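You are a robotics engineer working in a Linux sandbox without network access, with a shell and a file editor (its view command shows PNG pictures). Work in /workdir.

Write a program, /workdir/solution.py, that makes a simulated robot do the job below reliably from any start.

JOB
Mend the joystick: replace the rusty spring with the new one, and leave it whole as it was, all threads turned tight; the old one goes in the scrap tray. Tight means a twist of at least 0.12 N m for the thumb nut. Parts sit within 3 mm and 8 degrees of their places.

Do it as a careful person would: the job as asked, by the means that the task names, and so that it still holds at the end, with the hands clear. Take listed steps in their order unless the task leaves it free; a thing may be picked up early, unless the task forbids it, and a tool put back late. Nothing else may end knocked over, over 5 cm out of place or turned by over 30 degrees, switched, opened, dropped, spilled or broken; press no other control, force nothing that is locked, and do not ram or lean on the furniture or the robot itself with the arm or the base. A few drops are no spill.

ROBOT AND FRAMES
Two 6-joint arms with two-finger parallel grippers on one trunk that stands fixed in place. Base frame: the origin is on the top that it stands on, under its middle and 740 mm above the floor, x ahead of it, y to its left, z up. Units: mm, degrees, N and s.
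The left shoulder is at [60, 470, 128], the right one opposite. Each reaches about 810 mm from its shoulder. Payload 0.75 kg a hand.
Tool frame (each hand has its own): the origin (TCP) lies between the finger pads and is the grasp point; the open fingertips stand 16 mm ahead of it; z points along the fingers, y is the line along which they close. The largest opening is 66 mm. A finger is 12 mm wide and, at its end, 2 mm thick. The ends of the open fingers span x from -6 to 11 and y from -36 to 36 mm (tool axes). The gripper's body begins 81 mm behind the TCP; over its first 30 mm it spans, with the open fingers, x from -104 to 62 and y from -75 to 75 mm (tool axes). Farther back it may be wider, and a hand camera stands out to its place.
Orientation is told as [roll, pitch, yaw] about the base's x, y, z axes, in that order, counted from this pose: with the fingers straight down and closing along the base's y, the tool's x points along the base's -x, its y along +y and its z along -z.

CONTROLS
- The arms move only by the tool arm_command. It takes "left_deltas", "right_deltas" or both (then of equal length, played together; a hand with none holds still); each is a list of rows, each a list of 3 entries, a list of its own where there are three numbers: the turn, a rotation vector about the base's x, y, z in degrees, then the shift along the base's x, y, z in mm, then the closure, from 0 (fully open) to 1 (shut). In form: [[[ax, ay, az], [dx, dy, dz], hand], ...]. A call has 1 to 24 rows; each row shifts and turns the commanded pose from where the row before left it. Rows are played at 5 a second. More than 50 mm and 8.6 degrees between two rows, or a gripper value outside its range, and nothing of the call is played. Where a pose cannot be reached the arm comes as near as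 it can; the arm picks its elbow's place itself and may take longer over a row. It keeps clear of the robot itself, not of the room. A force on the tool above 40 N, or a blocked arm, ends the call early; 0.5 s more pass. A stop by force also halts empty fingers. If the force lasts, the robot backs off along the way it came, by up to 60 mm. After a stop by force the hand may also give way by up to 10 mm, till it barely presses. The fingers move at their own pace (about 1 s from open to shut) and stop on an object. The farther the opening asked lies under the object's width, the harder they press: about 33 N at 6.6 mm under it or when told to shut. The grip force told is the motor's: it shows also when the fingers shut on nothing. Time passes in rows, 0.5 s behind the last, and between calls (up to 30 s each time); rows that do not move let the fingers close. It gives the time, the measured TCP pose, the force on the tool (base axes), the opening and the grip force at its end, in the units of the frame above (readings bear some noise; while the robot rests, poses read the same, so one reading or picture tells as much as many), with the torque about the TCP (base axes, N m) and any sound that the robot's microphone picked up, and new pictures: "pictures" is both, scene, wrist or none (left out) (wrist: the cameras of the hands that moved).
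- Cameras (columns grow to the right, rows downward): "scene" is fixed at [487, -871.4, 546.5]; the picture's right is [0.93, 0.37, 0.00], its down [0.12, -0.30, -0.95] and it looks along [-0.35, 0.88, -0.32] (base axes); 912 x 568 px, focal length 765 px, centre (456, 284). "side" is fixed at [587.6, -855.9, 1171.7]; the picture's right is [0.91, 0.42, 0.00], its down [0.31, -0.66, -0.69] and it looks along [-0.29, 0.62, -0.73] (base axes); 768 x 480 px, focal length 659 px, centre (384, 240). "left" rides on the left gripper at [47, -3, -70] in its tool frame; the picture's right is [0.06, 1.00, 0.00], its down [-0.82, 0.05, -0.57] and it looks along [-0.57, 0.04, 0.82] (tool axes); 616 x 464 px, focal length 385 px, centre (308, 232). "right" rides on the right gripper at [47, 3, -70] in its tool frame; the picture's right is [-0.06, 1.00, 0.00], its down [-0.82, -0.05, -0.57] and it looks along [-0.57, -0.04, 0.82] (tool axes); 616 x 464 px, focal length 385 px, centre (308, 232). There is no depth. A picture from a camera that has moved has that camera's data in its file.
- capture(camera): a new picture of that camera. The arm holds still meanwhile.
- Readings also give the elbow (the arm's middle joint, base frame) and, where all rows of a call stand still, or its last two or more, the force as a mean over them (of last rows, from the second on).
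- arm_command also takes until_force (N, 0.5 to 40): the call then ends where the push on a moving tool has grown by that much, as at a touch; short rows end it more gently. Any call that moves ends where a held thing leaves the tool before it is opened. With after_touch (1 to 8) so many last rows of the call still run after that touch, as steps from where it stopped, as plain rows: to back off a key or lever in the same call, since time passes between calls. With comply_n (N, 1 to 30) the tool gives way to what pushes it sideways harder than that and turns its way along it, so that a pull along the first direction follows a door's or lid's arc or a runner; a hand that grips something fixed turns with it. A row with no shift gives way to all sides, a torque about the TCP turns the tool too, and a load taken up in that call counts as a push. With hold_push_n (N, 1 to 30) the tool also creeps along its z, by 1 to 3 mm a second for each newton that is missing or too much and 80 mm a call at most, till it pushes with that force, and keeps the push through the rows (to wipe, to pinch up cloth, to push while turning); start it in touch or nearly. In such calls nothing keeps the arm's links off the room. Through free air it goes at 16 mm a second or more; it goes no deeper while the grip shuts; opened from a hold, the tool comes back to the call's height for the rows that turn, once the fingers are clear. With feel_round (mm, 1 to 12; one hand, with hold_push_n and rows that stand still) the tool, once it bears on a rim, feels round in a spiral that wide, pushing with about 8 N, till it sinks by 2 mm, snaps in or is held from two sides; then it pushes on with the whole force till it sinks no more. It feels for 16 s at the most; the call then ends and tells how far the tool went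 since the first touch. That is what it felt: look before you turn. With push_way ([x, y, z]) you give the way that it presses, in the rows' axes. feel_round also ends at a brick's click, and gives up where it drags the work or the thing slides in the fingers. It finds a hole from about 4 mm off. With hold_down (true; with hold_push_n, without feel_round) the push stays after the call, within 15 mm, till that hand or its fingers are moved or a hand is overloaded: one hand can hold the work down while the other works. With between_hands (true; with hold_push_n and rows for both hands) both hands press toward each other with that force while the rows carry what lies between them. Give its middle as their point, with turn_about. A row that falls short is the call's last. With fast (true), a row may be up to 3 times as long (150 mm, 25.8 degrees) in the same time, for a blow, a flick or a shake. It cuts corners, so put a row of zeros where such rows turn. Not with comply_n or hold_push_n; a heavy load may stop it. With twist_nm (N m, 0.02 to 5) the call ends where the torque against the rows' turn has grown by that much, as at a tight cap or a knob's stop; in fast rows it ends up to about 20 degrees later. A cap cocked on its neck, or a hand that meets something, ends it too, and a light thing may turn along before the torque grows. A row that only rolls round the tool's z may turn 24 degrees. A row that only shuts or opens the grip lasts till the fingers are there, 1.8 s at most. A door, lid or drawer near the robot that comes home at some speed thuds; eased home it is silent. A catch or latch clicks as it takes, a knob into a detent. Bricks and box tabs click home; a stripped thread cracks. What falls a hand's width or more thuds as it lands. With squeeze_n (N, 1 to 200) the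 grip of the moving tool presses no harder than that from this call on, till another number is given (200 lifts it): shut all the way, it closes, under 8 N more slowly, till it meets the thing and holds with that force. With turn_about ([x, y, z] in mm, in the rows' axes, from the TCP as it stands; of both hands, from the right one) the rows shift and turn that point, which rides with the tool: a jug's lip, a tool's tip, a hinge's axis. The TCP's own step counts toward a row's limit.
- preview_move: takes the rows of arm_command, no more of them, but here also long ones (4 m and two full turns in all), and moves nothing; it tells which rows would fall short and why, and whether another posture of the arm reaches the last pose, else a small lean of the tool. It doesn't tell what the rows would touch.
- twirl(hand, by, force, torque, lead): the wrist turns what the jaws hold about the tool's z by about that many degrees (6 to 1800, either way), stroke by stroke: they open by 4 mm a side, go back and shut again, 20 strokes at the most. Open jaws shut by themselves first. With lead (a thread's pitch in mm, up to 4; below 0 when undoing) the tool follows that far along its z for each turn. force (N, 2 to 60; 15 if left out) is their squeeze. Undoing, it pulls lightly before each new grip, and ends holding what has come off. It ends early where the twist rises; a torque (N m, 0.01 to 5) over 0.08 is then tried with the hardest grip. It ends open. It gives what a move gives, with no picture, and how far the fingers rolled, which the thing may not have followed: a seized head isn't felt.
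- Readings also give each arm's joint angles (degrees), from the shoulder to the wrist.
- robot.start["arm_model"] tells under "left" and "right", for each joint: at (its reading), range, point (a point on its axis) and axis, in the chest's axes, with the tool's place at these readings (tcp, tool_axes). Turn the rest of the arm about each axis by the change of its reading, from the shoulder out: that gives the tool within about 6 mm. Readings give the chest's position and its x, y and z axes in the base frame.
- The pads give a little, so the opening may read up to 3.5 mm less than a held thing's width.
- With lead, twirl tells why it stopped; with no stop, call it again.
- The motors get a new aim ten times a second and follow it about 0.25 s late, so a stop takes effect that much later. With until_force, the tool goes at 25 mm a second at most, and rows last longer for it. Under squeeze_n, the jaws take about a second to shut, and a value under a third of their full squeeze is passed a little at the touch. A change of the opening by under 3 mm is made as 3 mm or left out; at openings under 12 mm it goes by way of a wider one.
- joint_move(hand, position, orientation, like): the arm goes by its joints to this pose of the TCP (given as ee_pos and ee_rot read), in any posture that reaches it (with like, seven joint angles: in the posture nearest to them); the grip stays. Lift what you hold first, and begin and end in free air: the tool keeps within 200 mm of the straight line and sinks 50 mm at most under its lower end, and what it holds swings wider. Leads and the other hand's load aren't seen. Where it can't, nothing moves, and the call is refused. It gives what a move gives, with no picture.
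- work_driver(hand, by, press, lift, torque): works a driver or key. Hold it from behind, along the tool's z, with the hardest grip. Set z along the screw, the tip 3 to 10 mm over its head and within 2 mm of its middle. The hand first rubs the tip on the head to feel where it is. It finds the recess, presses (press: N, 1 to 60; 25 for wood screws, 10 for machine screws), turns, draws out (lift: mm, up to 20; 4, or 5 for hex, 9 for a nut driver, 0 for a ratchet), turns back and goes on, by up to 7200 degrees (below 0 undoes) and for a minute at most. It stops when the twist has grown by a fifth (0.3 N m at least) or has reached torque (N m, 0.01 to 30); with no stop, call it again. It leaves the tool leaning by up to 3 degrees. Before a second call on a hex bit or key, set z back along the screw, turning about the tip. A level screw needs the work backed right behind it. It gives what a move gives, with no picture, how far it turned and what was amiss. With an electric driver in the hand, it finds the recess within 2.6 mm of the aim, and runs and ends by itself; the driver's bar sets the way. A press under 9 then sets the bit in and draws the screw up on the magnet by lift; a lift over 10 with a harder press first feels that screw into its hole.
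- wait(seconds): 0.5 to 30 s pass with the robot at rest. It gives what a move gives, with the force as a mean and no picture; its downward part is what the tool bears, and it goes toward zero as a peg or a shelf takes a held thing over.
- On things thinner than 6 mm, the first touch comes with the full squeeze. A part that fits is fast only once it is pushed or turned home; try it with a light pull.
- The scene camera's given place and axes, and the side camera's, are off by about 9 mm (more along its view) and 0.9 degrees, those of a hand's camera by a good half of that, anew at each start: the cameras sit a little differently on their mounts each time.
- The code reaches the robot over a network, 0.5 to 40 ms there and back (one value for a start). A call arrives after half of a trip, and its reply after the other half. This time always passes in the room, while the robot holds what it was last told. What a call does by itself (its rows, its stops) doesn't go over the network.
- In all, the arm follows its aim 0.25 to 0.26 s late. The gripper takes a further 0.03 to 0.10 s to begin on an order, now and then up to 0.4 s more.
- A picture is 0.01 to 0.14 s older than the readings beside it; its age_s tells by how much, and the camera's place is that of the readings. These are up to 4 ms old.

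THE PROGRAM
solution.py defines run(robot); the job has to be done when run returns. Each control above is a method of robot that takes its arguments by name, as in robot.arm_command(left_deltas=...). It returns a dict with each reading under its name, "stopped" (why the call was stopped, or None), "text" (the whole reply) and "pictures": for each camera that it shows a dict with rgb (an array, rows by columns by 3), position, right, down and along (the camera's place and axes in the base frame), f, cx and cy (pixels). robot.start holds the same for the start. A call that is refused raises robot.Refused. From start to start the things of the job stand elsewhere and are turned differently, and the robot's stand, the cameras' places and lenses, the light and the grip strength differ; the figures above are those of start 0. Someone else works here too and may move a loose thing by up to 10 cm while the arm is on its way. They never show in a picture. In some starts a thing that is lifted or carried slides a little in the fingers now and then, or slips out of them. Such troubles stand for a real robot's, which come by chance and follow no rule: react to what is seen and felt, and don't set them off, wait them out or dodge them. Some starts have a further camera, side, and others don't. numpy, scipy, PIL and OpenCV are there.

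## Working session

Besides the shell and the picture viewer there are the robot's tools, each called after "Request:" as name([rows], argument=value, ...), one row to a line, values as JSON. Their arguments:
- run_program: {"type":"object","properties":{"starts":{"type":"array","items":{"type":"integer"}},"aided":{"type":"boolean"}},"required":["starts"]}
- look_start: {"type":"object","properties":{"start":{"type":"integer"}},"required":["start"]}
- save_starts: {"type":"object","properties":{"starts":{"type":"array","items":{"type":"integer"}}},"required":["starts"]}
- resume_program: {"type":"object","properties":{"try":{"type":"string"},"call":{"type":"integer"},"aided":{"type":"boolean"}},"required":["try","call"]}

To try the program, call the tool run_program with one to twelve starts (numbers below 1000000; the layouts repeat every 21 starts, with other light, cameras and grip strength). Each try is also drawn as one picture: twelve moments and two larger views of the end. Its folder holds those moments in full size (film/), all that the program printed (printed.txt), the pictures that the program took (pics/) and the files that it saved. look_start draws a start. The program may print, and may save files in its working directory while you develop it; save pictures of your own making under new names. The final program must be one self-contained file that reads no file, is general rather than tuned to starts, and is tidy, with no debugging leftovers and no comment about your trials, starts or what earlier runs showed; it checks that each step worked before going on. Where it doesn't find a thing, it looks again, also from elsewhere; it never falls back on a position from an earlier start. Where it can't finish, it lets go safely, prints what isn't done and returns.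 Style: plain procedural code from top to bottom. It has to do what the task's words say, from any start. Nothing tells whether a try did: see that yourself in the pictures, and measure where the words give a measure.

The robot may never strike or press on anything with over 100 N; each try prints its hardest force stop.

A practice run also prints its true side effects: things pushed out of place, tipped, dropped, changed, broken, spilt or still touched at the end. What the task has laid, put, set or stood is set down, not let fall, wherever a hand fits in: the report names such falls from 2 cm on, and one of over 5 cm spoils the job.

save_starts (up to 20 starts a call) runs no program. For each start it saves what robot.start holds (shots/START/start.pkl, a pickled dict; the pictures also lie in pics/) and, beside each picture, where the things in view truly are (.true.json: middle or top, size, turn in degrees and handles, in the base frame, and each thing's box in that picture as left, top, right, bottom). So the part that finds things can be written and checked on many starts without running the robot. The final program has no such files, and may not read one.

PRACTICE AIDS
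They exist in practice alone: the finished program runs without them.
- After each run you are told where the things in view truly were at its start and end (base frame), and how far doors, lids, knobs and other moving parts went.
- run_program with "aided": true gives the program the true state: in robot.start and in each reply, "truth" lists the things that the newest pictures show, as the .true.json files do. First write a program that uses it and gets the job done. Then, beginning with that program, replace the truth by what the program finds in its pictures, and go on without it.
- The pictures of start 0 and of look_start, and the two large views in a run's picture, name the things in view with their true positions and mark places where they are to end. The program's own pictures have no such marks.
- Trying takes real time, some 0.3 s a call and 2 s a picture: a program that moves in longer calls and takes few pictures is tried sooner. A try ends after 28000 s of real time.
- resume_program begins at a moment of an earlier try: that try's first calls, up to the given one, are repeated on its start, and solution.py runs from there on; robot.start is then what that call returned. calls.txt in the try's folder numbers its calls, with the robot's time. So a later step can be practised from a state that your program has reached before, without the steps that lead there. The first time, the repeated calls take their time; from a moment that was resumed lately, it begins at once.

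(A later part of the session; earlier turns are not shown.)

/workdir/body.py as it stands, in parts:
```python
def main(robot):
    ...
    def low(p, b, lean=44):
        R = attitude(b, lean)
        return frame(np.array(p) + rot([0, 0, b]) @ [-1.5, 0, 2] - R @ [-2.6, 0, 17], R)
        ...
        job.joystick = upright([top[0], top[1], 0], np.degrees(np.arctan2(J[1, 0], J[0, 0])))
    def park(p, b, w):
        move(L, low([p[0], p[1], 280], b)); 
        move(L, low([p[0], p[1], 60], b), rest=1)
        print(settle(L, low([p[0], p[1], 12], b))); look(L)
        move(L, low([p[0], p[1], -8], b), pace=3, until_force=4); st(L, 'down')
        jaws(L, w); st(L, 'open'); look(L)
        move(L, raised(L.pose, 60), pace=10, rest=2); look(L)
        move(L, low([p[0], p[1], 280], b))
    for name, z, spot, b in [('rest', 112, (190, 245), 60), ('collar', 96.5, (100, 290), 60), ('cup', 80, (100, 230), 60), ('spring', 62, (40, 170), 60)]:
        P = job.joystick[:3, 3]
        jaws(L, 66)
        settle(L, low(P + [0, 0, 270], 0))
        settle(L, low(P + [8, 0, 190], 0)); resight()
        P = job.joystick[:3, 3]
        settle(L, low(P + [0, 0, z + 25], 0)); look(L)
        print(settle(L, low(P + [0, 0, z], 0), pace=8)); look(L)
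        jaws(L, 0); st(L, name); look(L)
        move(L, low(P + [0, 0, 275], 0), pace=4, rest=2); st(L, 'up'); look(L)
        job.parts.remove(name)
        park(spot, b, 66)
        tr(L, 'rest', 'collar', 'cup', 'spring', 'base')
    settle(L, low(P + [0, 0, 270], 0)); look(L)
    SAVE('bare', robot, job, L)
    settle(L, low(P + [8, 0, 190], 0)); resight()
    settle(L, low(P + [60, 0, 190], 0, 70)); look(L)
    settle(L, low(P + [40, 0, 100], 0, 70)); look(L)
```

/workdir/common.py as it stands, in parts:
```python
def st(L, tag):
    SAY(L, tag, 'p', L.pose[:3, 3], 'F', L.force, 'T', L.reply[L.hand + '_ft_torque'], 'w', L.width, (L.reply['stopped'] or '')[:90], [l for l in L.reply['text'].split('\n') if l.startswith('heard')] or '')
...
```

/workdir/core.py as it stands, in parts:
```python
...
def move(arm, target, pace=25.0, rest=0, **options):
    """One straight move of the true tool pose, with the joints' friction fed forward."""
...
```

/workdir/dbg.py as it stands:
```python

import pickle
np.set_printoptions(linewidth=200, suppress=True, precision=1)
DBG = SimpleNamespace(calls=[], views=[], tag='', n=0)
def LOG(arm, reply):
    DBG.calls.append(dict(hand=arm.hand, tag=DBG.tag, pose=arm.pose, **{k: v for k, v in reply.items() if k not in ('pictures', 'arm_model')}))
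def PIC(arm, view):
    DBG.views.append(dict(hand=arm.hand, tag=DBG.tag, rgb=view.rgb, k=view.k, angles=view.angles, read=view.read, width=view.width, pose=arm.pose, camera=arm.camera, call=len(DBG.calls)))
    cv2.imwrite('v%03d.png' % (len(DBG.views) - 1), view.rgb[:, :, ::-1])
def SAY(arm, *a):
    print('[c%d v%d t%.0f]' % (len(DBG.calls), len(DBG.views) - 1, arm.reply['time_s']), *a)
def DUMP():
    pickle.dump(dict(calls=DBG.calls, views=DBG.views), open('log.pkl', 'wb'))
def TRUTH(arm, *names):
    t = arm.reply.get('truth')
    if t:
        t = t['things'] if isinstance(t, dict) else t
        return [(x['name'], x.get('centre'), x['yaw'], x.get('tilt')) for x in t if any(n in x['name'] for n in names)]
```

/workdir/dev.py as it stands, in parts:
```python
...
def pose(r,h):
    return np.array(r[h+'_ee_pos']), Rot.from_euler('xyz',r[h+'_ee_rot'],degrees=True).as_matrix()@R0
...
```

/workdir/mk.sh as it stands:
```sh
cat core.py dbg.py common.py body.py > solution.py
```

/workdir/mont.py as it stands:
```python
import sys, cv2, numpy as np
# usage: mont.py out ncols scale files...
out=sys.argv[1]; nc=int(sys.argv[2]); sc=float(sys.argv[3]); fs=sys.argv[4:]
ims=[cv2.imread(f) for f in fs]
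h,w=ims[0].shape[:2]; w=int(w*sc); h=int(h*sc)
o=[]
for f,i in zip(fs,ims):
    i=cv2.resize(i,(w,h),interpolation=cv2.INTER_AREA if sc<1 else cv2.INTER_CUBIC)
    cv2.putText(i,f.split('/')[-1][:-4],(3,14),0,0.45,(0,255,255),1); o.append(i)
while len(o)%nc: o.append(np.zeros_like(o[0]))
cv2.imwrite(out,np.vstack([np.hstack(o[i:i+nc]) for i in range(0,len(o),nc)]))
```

View /workdir/tmp/m.png

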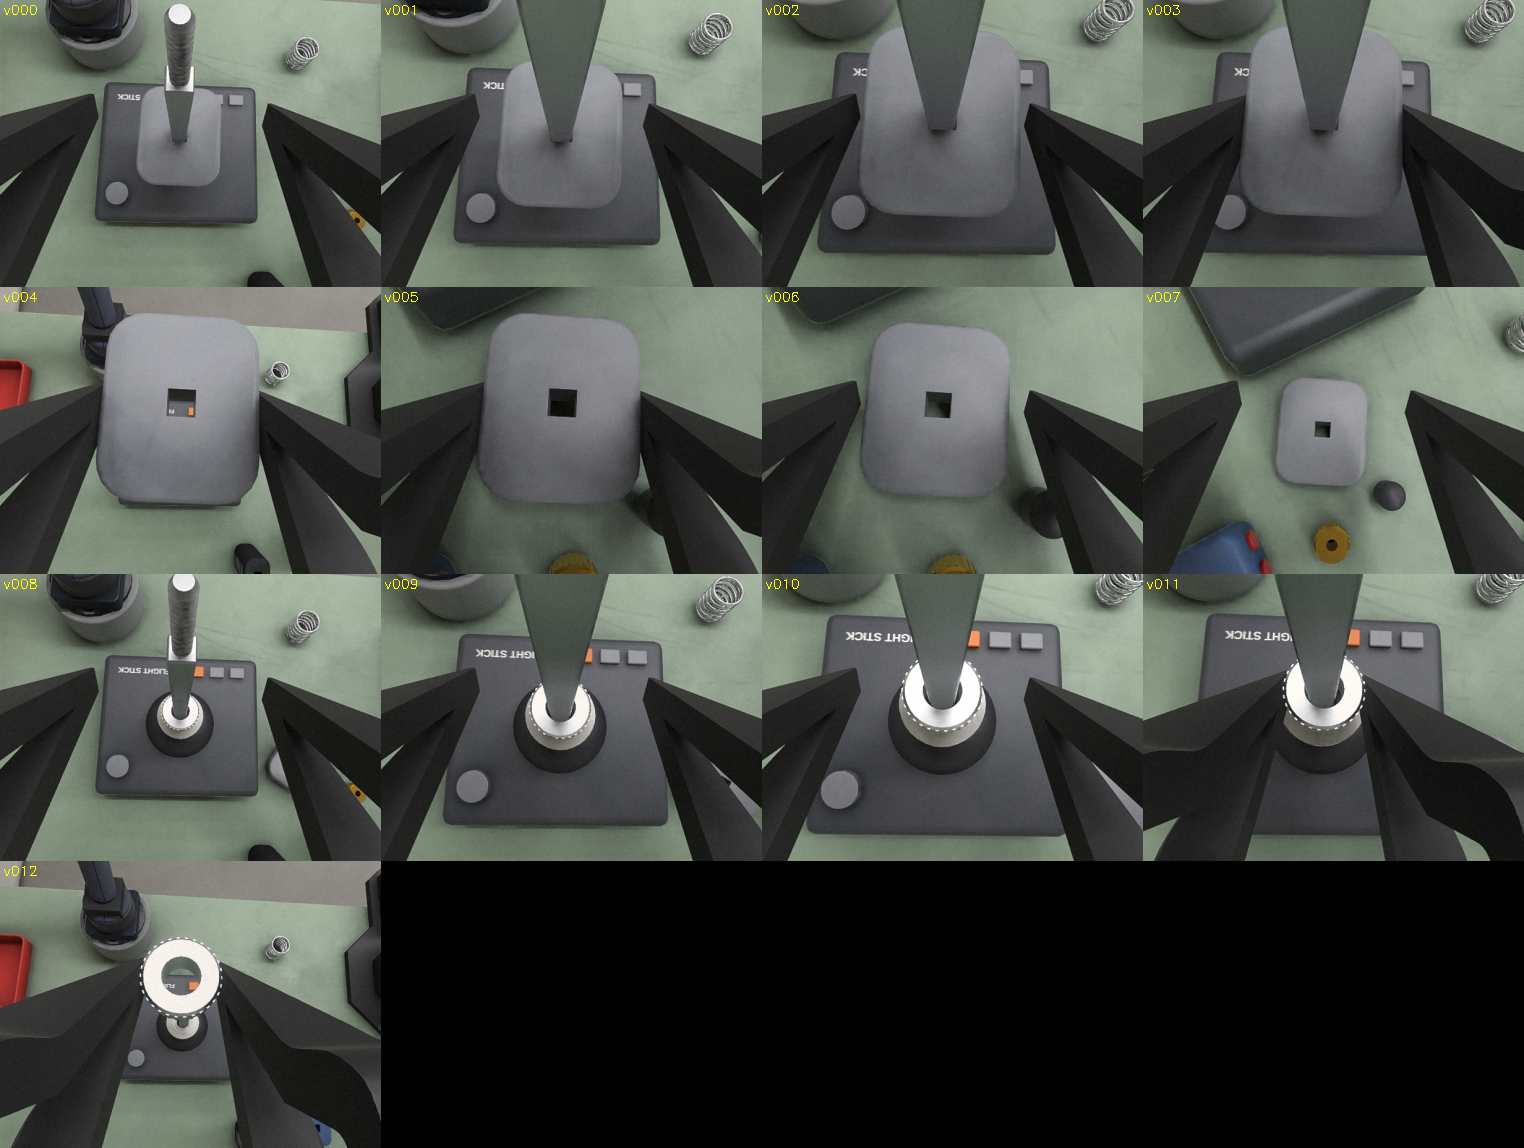

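```bash
cd /workdir
cat > tmp/lay.py <<'E'
import json,glob,numpy as np,cv2
ims=[]
for s in range(21):
    th={}
    for f in glob.glob(f'/workdir/shots/{s}/pics/*.true.json'):
        t=json.load(open(f)); t=t['things'] if isinstance(t,dict) else t
        for x in t: th[x['name']]=x
    sc=0.27
    im=np.full((330,300,3),255,np.uint8)
    P=lambda p:(int((p[0]+400)*sc),int((720-p[1])*sc))
    for n,x in th.items():
        c=x.get('centre')
        if c is None or n in('spring cup','spacer collar','hand rest','rubber grip','stick head','thumb nut','end cap','rusty spring'): continue
        a,b=x['size'][:2]; y=np.radians(x['yaw']); R=np.array([[np.cos(y),-np.sin(y)],[np.sin(y),np.cos(y)]])
        pts=np.array([P(np.array(c[:2])+R@[i*a/2,j*b/2]) for i,j in[(1,1),(-1,1),(-1,-1),(1,-1)]])
        col={'scrap tray':(0,0,255),'new spring':(255,0,0),'joystick base':(0,0,0),'joystick leaflet':(0,150,0)}.get(n,(150,150,150))
        cv2.polylines(im,[pts],True,col,1)
    for c,r in[((0,0),48),((60,470),70),((60,-470),70)]: cv2.circle(im,P(c),int(r*sc),(200,100,0),1)
    cv2.putText(im,str(s),(5,15),0,0.5,(0,0,0)); cv2.rectangle(im,(0,0),(299,329),(0,0,0))
    ims.append(im)
    g=lambda n:(th[n]['centre'][:2],th[n]['yaw']) if n in th else None
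    print(s,g('joystick base'),g('new spring'),g('scrap tray'),g('joystick leaflet'),[ (n,g(n)) for n in th if n in('pliers','torch')], set(th)-{'spring cup','spacer collar','hand rest','rubber grip','stick head','thumb nut','end cap','rusty spring','joystick base','new spring','scrap tray','joystick leaflet','pliers','torch','scrap'})
ims+= [np.zeros_like(ims[0])]*3
cv2.imwrite('/workdir/tmp/m.png',np.vstack([np.hstack(ims[i:i+6]) for i in range(0,24,6)]))
E
python3 tmp/lay.py; python3 - <<'E'
import pickle
s=pickle.load(open('/workdir/shots/1/start.pkl','rb'))
print(s['arm_model']['left']); print(s['arm_model']['right'])
E
```

```text
0 None ([247.0, -160.0], 172.0) ([220.0, 400.0], 90.0) None [] set()
1 ([150.0, 100.0], -90.0) ([22.0, 248.0], -38.0) None ([484.0, 341.0], -96.0) [('pliers', ([453.0, -443.0], -75.0)), ('torch', ([600.0, -400.0], -100.0))] set()
2 ([100.0, 150.0], -90.0) ([135.0, 337.0], -89.0) None ([480.0, 418.0], -93.0) [('pliers', ([403.0, -393.0], -75.0)), ('torch', ([550.0, -350.0], -100.0))] set()
3 ([100.0, 150.0], -90.0) ([97.0, 287.0], -51.0) None ([389.0, 527.0], -102.0) [('pliers', ([403.0, -393.0], -75.0)), ('torch', ([550.0, -350.0], -100.0))] set()
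4 ([150.0, 100.0], -90.0) ([36.0, 299.0], -126.0) None ([387.0, 506.0], -72.0) [('pliers', ([453.0, -443.0], -75.0)), ('torch', ([600.0, -400.0], -100.0))] set()
5 ([150.0, 50.0], -90.0) ([14.0, 248.0], -48.0) ([80.0, -250.0], -90.0) ([383.0, 339.0], -89.0) [('pliers', ([453.0, -493.0], -75.0)), ('torch', ([600.0, -450.0], -100.0))] set()
6 ([150.0, 150.0], -90.0) ([78.0, 340.0], 112.0) None ([480.0, 362.0], -105.0) [('pliers', ([453.0, -393.0], -75.0)), ('torch', ([600.0, -350.0], -100.0))] set()
7 ([150.0, 100.0], -90.0) ([143.0, 226.0], 92.0) None ([390.0, 277.0], -89.0) [('pliers', ([453.0, -443.0], -75.0)), ('torch', ([600.0, -400.0], -100.0))] set()
8 ([150.0, 100.0], -90.0) ([21.0, 267.0], -41.0) None ([370.0, 342.0], -83.0) [('pliers', ([453.0, -443.0], -75.0)), ('torch', ([600.0, -400.0], -100.0))] set()
9 ([150.0, 100.0], 90.0) ([265.0, -185.0], 167.0) ([220.0, 400.0], 90.0) None [] set()
10 ([150.0, 100.0], -90.0) ([-2.0, 213.0], -1.0) None ([490.0, 379.0], -73.0) [('pliers', ([453.0, -443.0], -75.0)), ('torch', ([600.0, -400.0], -100.0))] set()
11 ([150.0, 100.0], -90.0) ([139.0, 313.0], 41.0) None ([416.0, 468.0], -99.0) [('pliers', ([453.0, -443.0], -75.0)), ('torch', ([600.0, -400.0], -100.0))] set()
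12 ([150.0, 100.0], -90.0) ([22.0, 242.0], -6.0) None ([425.0, 496.0], -91.0) [('pliers', ([453.0, -443.0], -75.0)), ('torch', ([600.0, -400.0], -100.0))] set()
13 ([150.0, 50.0], -90.0) ([25.0, 151.0], 126.0) ([80.0, -250.0], -90.0) ([380.0, 416.0], -92.0) [('pliers', ([453.0, -493.0], -75.0)), ('torch', ([600.0, -450.0], -100.0))] set()
14 ([150.0, 100.0], -90.0) ([50.0, 335.0], -113.0) None ([457.0, 339.0], -79.0) [('pliers', ([453.0, -443.0], -75.0)), ('torch', ([600.0, -400.0], -100.0))] set()
15 ([150.0, 50.0], -90.0) ([180.0, 198.0], -91.0) ([80.0, -250.0], -90.0) ([427.0, 370.0], -74.0) [('pliers', ([453.0, -493.0], -75.0)), ('torch', ([600.0, -450.0], -100.0))] set()
16 ([150.0, 100.0], -90.0) ([23.0, 99.0], 114.0) None ([419.0, 481.0], -98.0) [('pliers', ([453.0, -443.0], -75.0)), ('torch', ([600.0, -400.0], -100.0))] set()
17 ([150.0, 100.0], -90.0) ([126.0, 249.0], -22.0) None ([398.0, 259.0], -99.0) [('pliers', ([453.0, -443.0], -75.0)), ('torch', ([600.0, -400.0], -100.0))] set()
18 ([150.0, 100.0], -90.0) ([23.0, 336.0], -165.0) None ([418.0, 413.0], -78.0) [('pliers', ([453.0, -443.0], -75.0)), ('torch', ([600.0, -400.0], -100.0))] set()
19 None ([33.0, 142.0], 7.0) None ([423.0, 465.0], -94.0) [('pliers', ([453.0, -443.0], -75.0)), ('torch', ([600.0, -400.0], -100.0))] set()
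20 None ([196.0, 292.0], -113.0) None ([397.0, 443.0], -76.0) [('pliers', ([453.0, -443.0], -75.0)), ('torch', ([600.0, -400.0], -100.0))] set()
{'at': [35.22, -18.57, 0.01, 82.21, -0.03, 117.37, 35.15], 'range': [[-175.0, 175.0], [-104.0, 70.0], [0.0, 0.0], [2.0, 178.0], [-175.0, 175.0], [-105.0, 126.0], [-175.0, 175.0]], 'point': [[60.0, 470.0, -48.0], [60.0, 470.0, 0.0], [60.0, 470.0, 0.0], [28.1, 492.5, 303.4], [174.5, 389.2, 392.2], [247.7, 337.5, 436.6], [246.2, 338.6, 331.9]], 'axis': [[0.0, 0.0, -1.0], [0.5768, 0.8169, 0.0], [0.0, 0.0, 0.0], [0.5768, 0.8169, 0.0], [-0.732, 0.5168, -0.444], [0.5765, 0.8171, 0.0005], [0.0141, -0.0106, 0.9998]], 'slides': [False, False, False, False, False, False, False], 'tcp': [244.9, 339.6, 236.9], 'tool_axes': [[-0.9999, 0.0002, 0.0133], [0.0004, 0.9999, 0.0106], [-0.0133, 0.0106, -0.9999]]}
{'at': [-0.21, -19.05, 0.0, 91.08, 0.02, 109.0, 0.21], 'range': [[-175.0, 175.0], [-104.0, 70.0], [0.0, 0.0], [2.0, 178.0], [-175.0, 175.0], [-105.0, 126.0], [-175.0, 175.0]], 'point': [[60.0, -470.0, -48.0], [60.0, -470.0, 0.0], [60.0, -470.0, 0.0], [18.4, -469.8, 303.0], [208.6, -470.5, 364.7], [303.7, -470.9, 395.6], [301.8, -470.8, 290.9]], 'axis': [[0.0, 0.0, 1.0], [0.0036, 1.0, 0.0], [0.0, 0.0, 0.0], [0.0036, 1.0, 0.0], [0.9512, -0.0034, 0.3085], [0.0035, 1.0, 0.0003], [-0.0181, 0.0004, -0.9998]], 'slides': [False, False, False, False, False, False, False], 'tcp': [300.2, -470.8, 195.9], 'tool_axes': [[-0.9998, 0.008, 0.0173], [0.008, 1.0, 0.0002], [-0.0173, 0.0004, -0.9999]]}
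```

View /workdir/tmp/m.png

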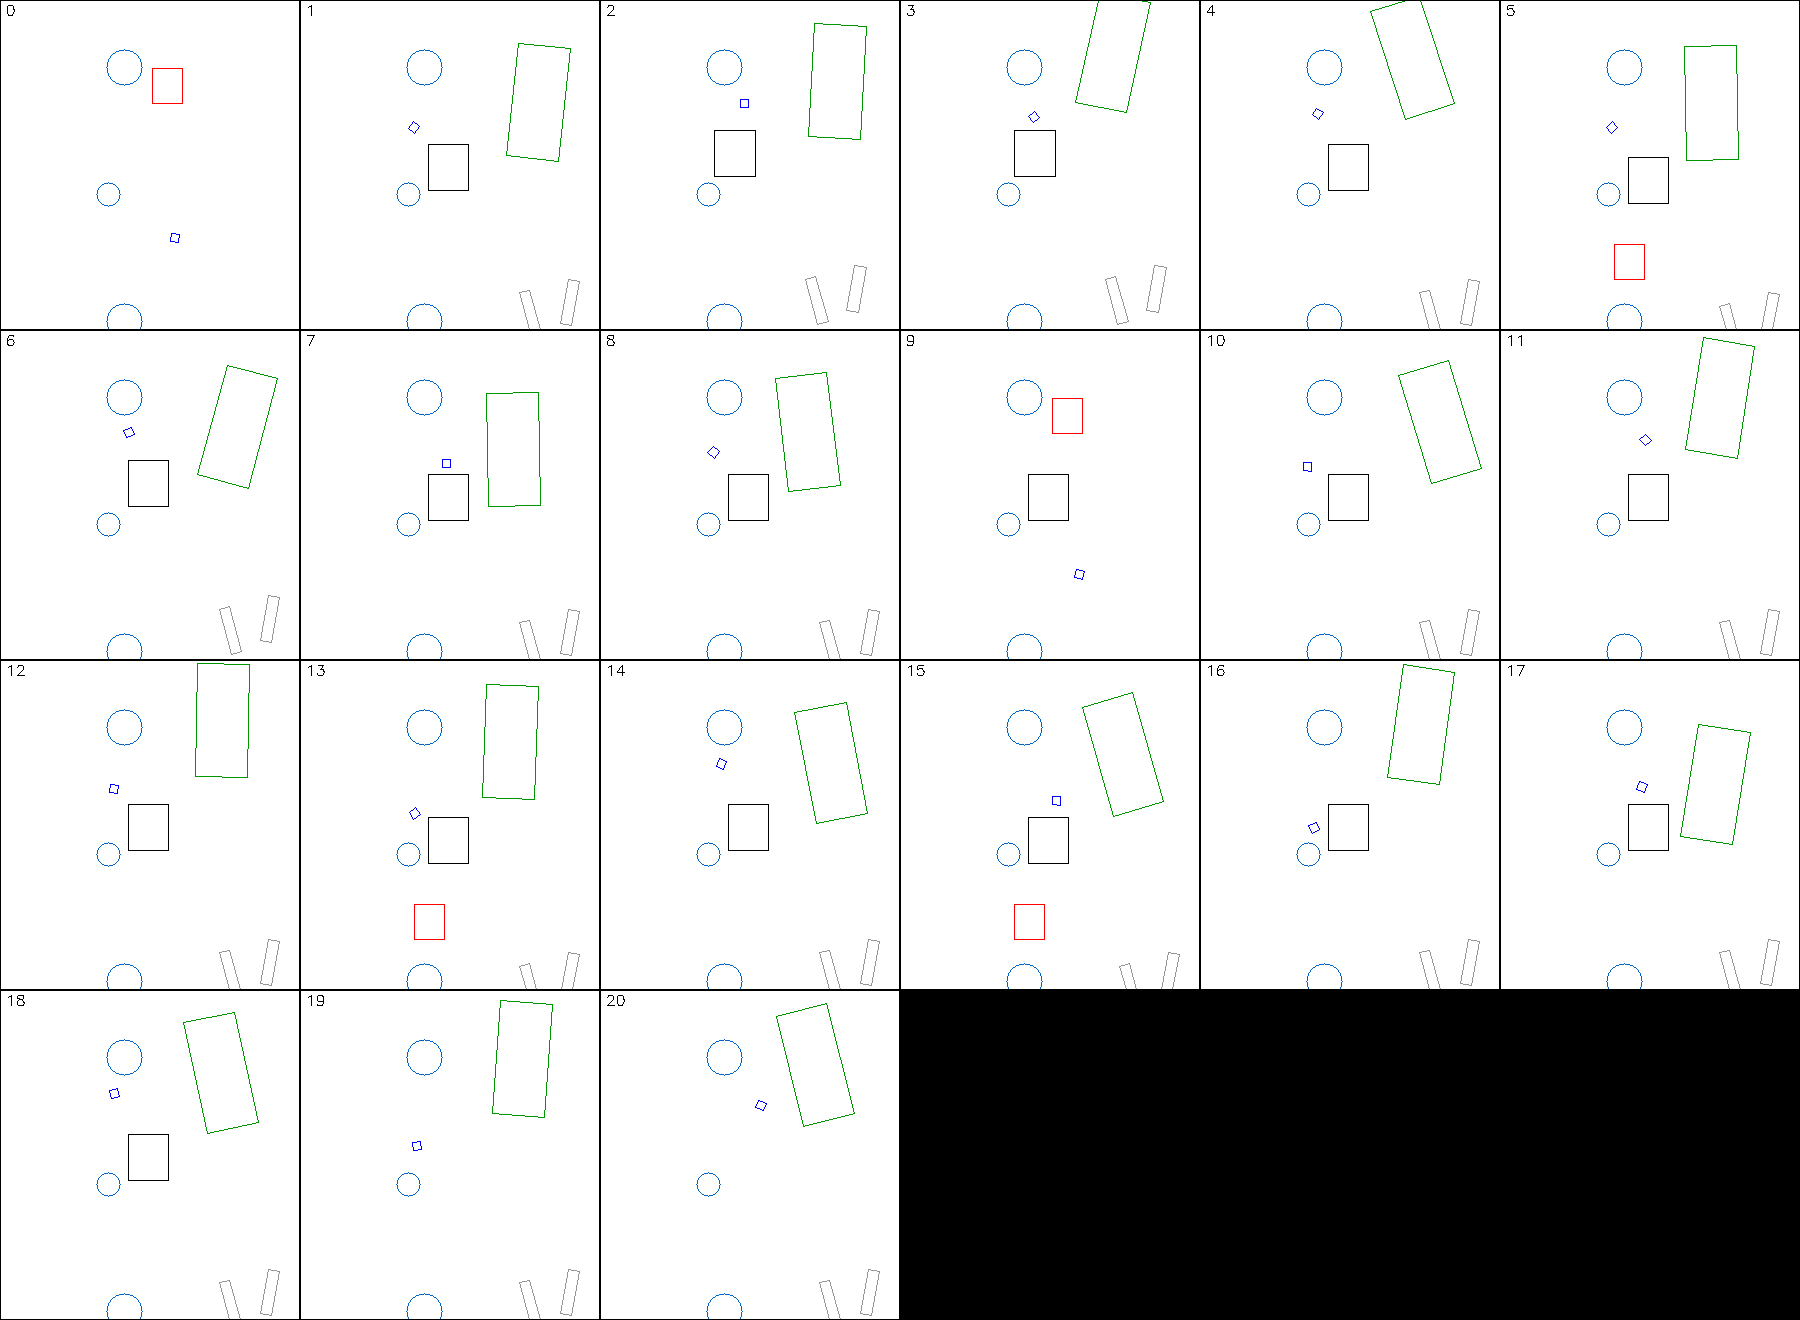

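```bash
cd /workdir && python3 - <<'E'
s=open('body.py').read()
s=s.replace("[('rest', 112, (190, 245), 60), ('collar', 96.5, (100, 290), 60), ('cup', 80, (100, 230), 60), ('spring', 62, (40, 170), 60)]","[('rest', 112, (120, 235), 180), ('collar', 96.5, (300, 100), 60), ('cup', 80, (300, 40), 60), ('spring', 62, (300, -20), 60)]")
s=s.replace("""        move(L, low([p[0], p[1], -8], b), pace=3, until_force=4); st(L, 'down')
""","""        for z in (4, 2, 0, -2, -4, -6):
            move(L, low([p[0], p[1], z + h], b), pace=3, rest=1); st(L, 'down %d %.1f' % (z, (L.pose[2, 3] - low([0, 0, h], b)[2, 3])))
            if L.pose[2, 3] - low([0, 0, z + h], b)[2, 3] > 2.5: break
""").replace("def park(p, b, w):","def park(p, b, w, h):").replace("park(spot, b, 66)","park(spot, b, 66, 12 if name == 'spring' else 0)").replace("low([p[0], p[1], 12], b)","low([p[0], p[1], 12 + h], b)")
s=s.replace("('rest', 112, (120, 235), 180)","('rest', 112, (90, 250), 0)")
s=s.replace("    for name, z, spot","""    r = robot.preview_move(left_deltas=[[[0, 0, 0], [0, 0, 20], 0], [[0, 0, 0], [0, 0, 20], 0]]); print(r)
    r = robot.preview_move(left_deltas=[[[0, 0, 0], [0, 0, 20], 0], [[0, 0, 0], [-100, 0, 0], 0], [[0, 0, 0], [-200, -100, 0], 0], [[0, 0, 0], [0, 0, 20], 0]]); print(r)
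    for name, z, spot""")
open('body.py','w').write(s)
E
sh mk.sh
```

```text
(no output)
```

Request:
resume_program(try="012_start1", call=161, aided=true)

```text
start 1: the program ran to its end; ended at 448 s after 165 calls; force stops 0; side effects: none; picture: runs/014_start1/film.png
truly, at the start (base frame, mm): new spring middle [22.0, 248.0, 15.0], turned -38.0 degrees; spring cup middle [150.0, 100.0, 88.0], turned -90.0 degrees; spacer collar middle [150.0, 100.0, 104.0], turned -90.0 degrees; hand rest middle [150.0, 100.0, 120.0], turned -90.0 degrees; rubber grip middle [150.0, 100.0, 158.0], turned -90.0 degrees; stick head middle [148.0, 100.0, 204.0], turned -90.0 degrees; thumb nut middle [150.0, 100.0, 229.0], turned -90.0 degrees; end cap middle [150.0, 100.0, 246.0], turned -90.0 degrees; rusty spring middle [150.0, 100.0, 65.0], turned -90.0 degrees; scrap top [80.0, -200.0, 4.0], turned -90.0 degrees; pliers middle [453.0, -443.0, 8.0], turned -75.0 degrees; joystick leaflet middle [484.0, 341.0, 133.0], turned -96.0 degrees; torch middle [600.0, -400.0, 22.0], turned -100.0 degrees; joystick base middle [150.0, 100.0, 123.0], turned -90.0 degrees
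truly, at the end (base frame, mm): new spring middle [22.0, 248.0, 15.0], turned -38.0 degrees; spring cup middle [303.0, 39.0, 8.0], turned -29.0 degrees; hand rest middle [93.0, 249.0, 8.0], turned -90.0 degrees; rubber grip middle [300.0, 200.0, 30.0], turned -93.0 degrees; stick head middle [283.0, 291.0, 16.0], turned -91.0 degrees; thumb nut middle [219.0, 306.0, 8.0], turned -108.0 degrees; rusty spring middle [303.0, -20.0, 15.0], turned -22.0 degrees; scrap top [80.0, -200.0, 4.0], turned -90.0 degrees; joystick base middle [151.0, 102.0, 123.0], turned -89.0 degrees; scrap tray middle [80.0, -200.0, 13.0], turned -90.0 degrees; pliers middle [453.0, -443.0, 8.0], turned -75.0 degrees; joystick leaflet middle [504.0, 344.0, 133.0], turned -93.0 degrees; torch middle [600.0, -400.0, 22.0], turned -100.0 degrees
), ('hand rest', [93.0, 249.0, 8.0], -90.0, 0), ('rusty spring', [151.0, 102.0, 65.0], -89.0, 0), ('joystick base', [151.0, 102.0, 123.0], -89.0, 0)]
resight q 0.81 [  0.5  -0.3 121.1]
[-0.5  0.7 -0.3 -0.2  0.1  0.2]
[c65 v18 t348] cup p [155.4 102.8  94.6] F [ 2.9 -2.3  2.9] T [0.12, -0.01, -0.02] w 36.8  
[c68 v19 t360] up p [158.   99.  290.3] F [-6.1  9.3 -5.6] T [-0.1, -0.12, 0.02] w 36.8  
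[ 0.3  1.3 -0.8  0.  -0.   0.1]
[c75 v21 t371] down 4 5.8 p [303.1  45.9  21.8] F [-0.9 -2.7  5.2] T [0.38, -0.16, 0.12] w 36.8  
[c76 v21 t372] down 2 0.8 p [303.1  47.8  16.8] F [-8.4  5.1  4.1] T [0.25, -0.21, 0.11] w 36.8  
[c77 v21 t373] down 0 -0.6 p [304.5  47.   15.4] F [-3.7  1.4  6.3] T [0.36, -0.3, 0.2] w 36.8  
[c78 v21 t374] down -2 -0.6 p [304.5  46.9  15.4] F [-2.   0.8  7.2] T [0.41, -0.24, 0.18] w 36.8  
[c79 v21 t375] down -4 -0.8 p [304.6  46.9  15.3] F [-3.5  3.8 12.6] T [0.64, -0.62, 0.31] w 36.8  
[c80 v21 t376] open p [300.7  48.9  15.7] F [-4.3  6.5 13.8] T [-0.11, 0.04, -0.13] w 64.0  
    truth [('new spring', [22.0, 248.0, 15.0], -38.0, 0), ('spring cup', [303.0, 39.0, 8.0], -29.0, 0), ('spacer collar', [306.0, 100.0, 8.0], -29.0, 0), ('hand rest', [93.0, 249.0, 8.0], -90.0, 0), ('rusty spring', [151.0, 102.0, 65.0], -89.0, 0), ('joystick base', [151.0, 102.0, 123.0], -89.0, 0)]
resight q 0.82 [ -0.2   0.3 121. ]
[0.2 0.3 0.  0.2 0.1 0.1]
[c95 v26 t399] spring p [156.  102.5  76.6] F [-0.9 -0.4  2.1] T [0.01, -0.11, -0.01] w 28.8  
[c98 v27 t412] up p [156.9  99.5 290.2] F [-5.9  9.9 -5.7] T [-0.09, -0.1, 0.04] w 28.7  
[ 0.1  0.3  0.2 -0.  -0.2  0.1]
[c104 v29 t422] down 4 5.5 p [304.9 -14.3  33.5] F [ 0.6 -1.2  3.1] T [0.06, 0.03, -0.07] w 28.6  
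[c105 v29 t423] down 2 1.9 p [304.4 -12.5  29.9] F [ 0.3 -0.6  1.5] T [-0.01, 0.04, -0.08] w 28.6  
[c106 v29 t424] down 0 0.3 p [304.7 -12.4  28.3] F [ 0.  -1.1  3.3] T [0.04, 0.04, -0.03] w 28.6  
[c107 v29 t425] down -2 -0.5 p [303.9 -13.5  27.6] F [-1.4  2.   3.3] T [-0.01, -0.02, 0.05] w 28.4  
[c108 v29 t426] down -4 -0.5 p [303.9 -13.6  27.6] F [-5.5  7.4  5.9] T [-0.13, -0.07, -0.03] w 28.4  
[c109 v29 t427] open p [304.9 -13.1  23.1] F [-3.7  3.4  3.2] T [0.0, 0.0, 0.11] w 65.9  
    truth [('new spring', [22.0, 248.0, 15.0], -38.0, 0), ('spring cup', [303.0, 39.0, 8.0], -29.0, 0), ('hand rest', [93.0, 249.0, 8.0], -90.0, 0), ('rusty spring', [303.0, -20.0, 15.0], -22.0, 0), ('joystick base', [151.0, 102.0, 123.0], -89.0, 0)]
CHECKPOINT bare call 314
resight q 0.84 [  0.1  -0.  121.3]
```

```bash
cd /workdir && head -36 runs/014_start1/printed.txt | cut -c1-700; python3 mont.py tmp/m.png 4 0.62 runs/014_start1/v01[689].png runs/014_start1/v02[0-9].png runs/014_start1/v03[1-5].png
```

```text
{'stopped': None, 'text': 'every row is in reach', 'every row is in reach': '', 'truth': [{'name': 'new spring', 'centre': [22.0, 248.0, 15.0], 'size': [30.0, 30.0, 30.0], 'yaw': -38.0, 'tilt': 0, 'foot_top_z': [0.0, 30.0]}, {'name': 'spring cup', 'centre': [151.0, 102.0, 88.0], 'size': [38.0, 38.0, 16.0], 'yaw': -89.0, 'tilt': 0, 'foot_top_z': [80.0, 96.0]}, {'name': 'spacer collar', 'centre': [151.0, 102.0, 104.0], 'size': [28.0, 28.0, 16.0], 'yaw': -89.0, 'tilt': 0, 'foot_top_z': [96.0, 112.0]}, {'name': 'hand rest', 'centre': [151.0, 102.0, 120.0], 'size': [56.0, 68.0, 16.0], 'yaw': -90.0, 'tilt': 0, 'foot_top_z': [112.0, 128.0]}, {'name': 'rubber grip', 'centre': [301.0, 201.0, 30.0], '
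{'stopped': None, 'text': "left hand would fall short: row 3, 4 (row 3: the arm would meet the robot's body; short by 121.0 mm and 0.0 degrees; no clear posture reaches the last pose from here)", 'left hand would fall short': "row 3, 4 (row 3: the arm would meet the robot's body; short by 121.0 mm and 0.0 degrees; no clear posture reaches the last pose from here)", 'truth': [{'name': 'new spring', 'centre': [22.0, 248.0, 15.0], 'size': [30.0, 30.0, 30.0], 'yaw': -38.0, 'tilt': 0, 'foot_top_z': [0.0, 30.0]}, {'name': 'spring cup', 'centre': [151.0, 102.0, 88.0], 'size': [38.0, 38.0, 16.0], 'yaw': -89.0, 'tilt': 0, 'foot_top_z': [80.0, 96.0]}, {'name': 'spacer collar', 'centre': [151.0, 102.0,
resight q 0.78 [ -0.5  -0.  121.3]
[-0.1  0.5 -0.5  0.1 -0.2  0.1]
[c10 v2 t256] rest p [156.  102.9 127.8] F [-1.5  1.6  2. ] T [-0.09, -0.01, 0.06] w 54.7  
[c12 v3 t265] up p [156.3  99.5 289.4] F [-6.1 10.4 -5.6] T [-0.09, -0.11, 0.01] w 54.7  
[ 0.   0.2 -0.4 -0.   0.1 -0.2]
[c19 v5 t276] down 4 3.9 p [ 98.9 249.2  19.9] F [ 0.3 -1.8  2.1] T [0.13, 0.05, -0.03] w 54.7  
[c20 v5 t276] down 2 1.7 p [ 98.6 249.8  17.7] F [ 1.2 -1.9  3.6] T [0.13, 0.07, -0.01] w 54.7  
[c21 v5 t278] down 0 -0.2 p [ 98.5 249.9  15.8] F [ 0.8 -1.   2.6] T [0.07, 0.13, 0.09] w 54.7  
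[c22 v5 t278] down -2 -0.7 p [ 98.2 249.6  15.3] F [ 2.4  0.8 10.8] T [0.34, -0.3, 0.06] w 54.7  
[c23 v5 t280] down -4 -0.7 p [ 98.2 249.6  15.4] F [ 3.2  1.3 19.6] T [0.63, -0.15, -0.03] w 54.7  
[c24 v5 t281] open p [ 98.9 246.4  14.7] F [ 2.5 -3.7 13. ] T [0.47, 0.18, -0.21] w 65.0  
    truth [('new spring', [22.0, 248.0, 15.0], -38.0, 0), ('spring cup', [151.0, 102.0, 88.0], -89.0, 0), ('spacer collar', [151.0, 102.0, 104.0], -89.0, 0), ('hand rest', [93.0, 249.0, 8.0], -90.0, 0), ('rusty spring', [151.0, 102.0, 65.0], -89.0, 0), ('joystick base', [151.0, 102.0, 123.0], -89.0, 0)]
resight q 0.82 [ -0.3   0.  121. ]
[ 0.5  0.6 -0.6  0.3  0.2  0.3]
[c39 v10 t303] collar p [154.9 101.8 112.1] F [ 2.  -3.3  4.3] T [0.11, -0.05, -0.08] w 26.7  
[c41 v11 t313] up p [158.4  99.  290.1] F [-6.3  9.4 -6.8] T [-0.1, -0.13, 0.03] w 26.7  
[-1.4 -0.6  2.7 -0.3 -0.2 -0.3]
[c48 v13 t324] down 4 8.1 p [306.1 106.1  24.1] F [-0.1 -1.6  4.7] T [0.38, -0.2, 0.18] w 26.7  
[c49 v13 t325] open p [305.6 104.2  24.6] F [ 0.4 -2.3  4.3] T [0.29, 0.0, 0.11] w 65.7  
    truth [('new spring', [22.0, 248.0, 15.0], -38.0, 0), ('spring cup', [151.0, 102.0, 88.0], -89.0, 0), ('spacer collar', [306.0, 100.0, 8.0], -29.0, 0), ('hand rest', [93.0, 249.0, 8.0], -90.0, 0), ('rusty spring', [151.0, 102.0, 65.0], -89.0, 0), ('joystick base', [151.0, 102.0, 123.0], -89.0, 0)]
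resight q 0.81 [  0.5  -0.3 121.1]
[-0.5  0.7 -0.3 -0.2  0.1  0.2]
[c65 v18 t348] cup p [155.4 102.8  94.6] F [ 2.9 -2.3  2.9] T [0.12, -0.01, -0.02] w 36.8  
[c68 v19 t360] up p [158.   99.  290.3] F [-6.1  9.3 -5.6] T [-0.1, -0.12, 0.02] w 36.8  
[ 0.3  1.3 -0.8  0.  -0.   0.1]
[c75 v21 t371] down 4 5.8 p [303.1  45.9  21.8] F [-0.9 -2.7  5.2] T [0.38, -0.16, 0.12] w 36.8  
[c76 v21 t372] down 2 0.8 p [303.1  47.8  16.8] F [-8.4  5.1  4.1] T [0.25, -0.21, 0.11] w 36.8  
[c77 v21 t373] down 0 -0.6 p [304.5  47.   15.4] F [-3.7  1.4  6.3] T [0.36, -0.3, 0.2] w 36.8  
[c78 v21 t374] down -2 -0.6 p [304.5  46.9  15.4] F [-2.   0.8  7.2] T [0.41, -0.24, 0.18] w 36.8  
[c79 v21 t375] down -4 -0.8 p [304.6  46.9  15.3] F [-3.5  3.8 12.6] T [0.64, -0.62, 0.31] w 36.8  
[c80 v21 t376] open p [300.7  48.9  15.7] F [-4.3  6.5 13.8] T [-0.11, 0.04, -0.13] w 64.0  
    truth [('new spring', [22.0, 248.0, 15.0], -38.0, 0), ('spring cup', [303.0, 39.0, 8.0], -29.0, 0), ('spacer collar', [306.0, 100.0, 8.0], -29.0, 0), ('hand rest', [93.0, 249.0, 8.0], -90.0, 0), ('rusty spring', [151.0, 102.0, 65.0], -89.0, 0), ('joystick base', [151.0, 102.0, 123.0], -89.0, 0)]
resight q 0.82 [ -0.2   0.3 121. ]
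[0.2 0.3 0.  0.2 0.1 0.1]
```

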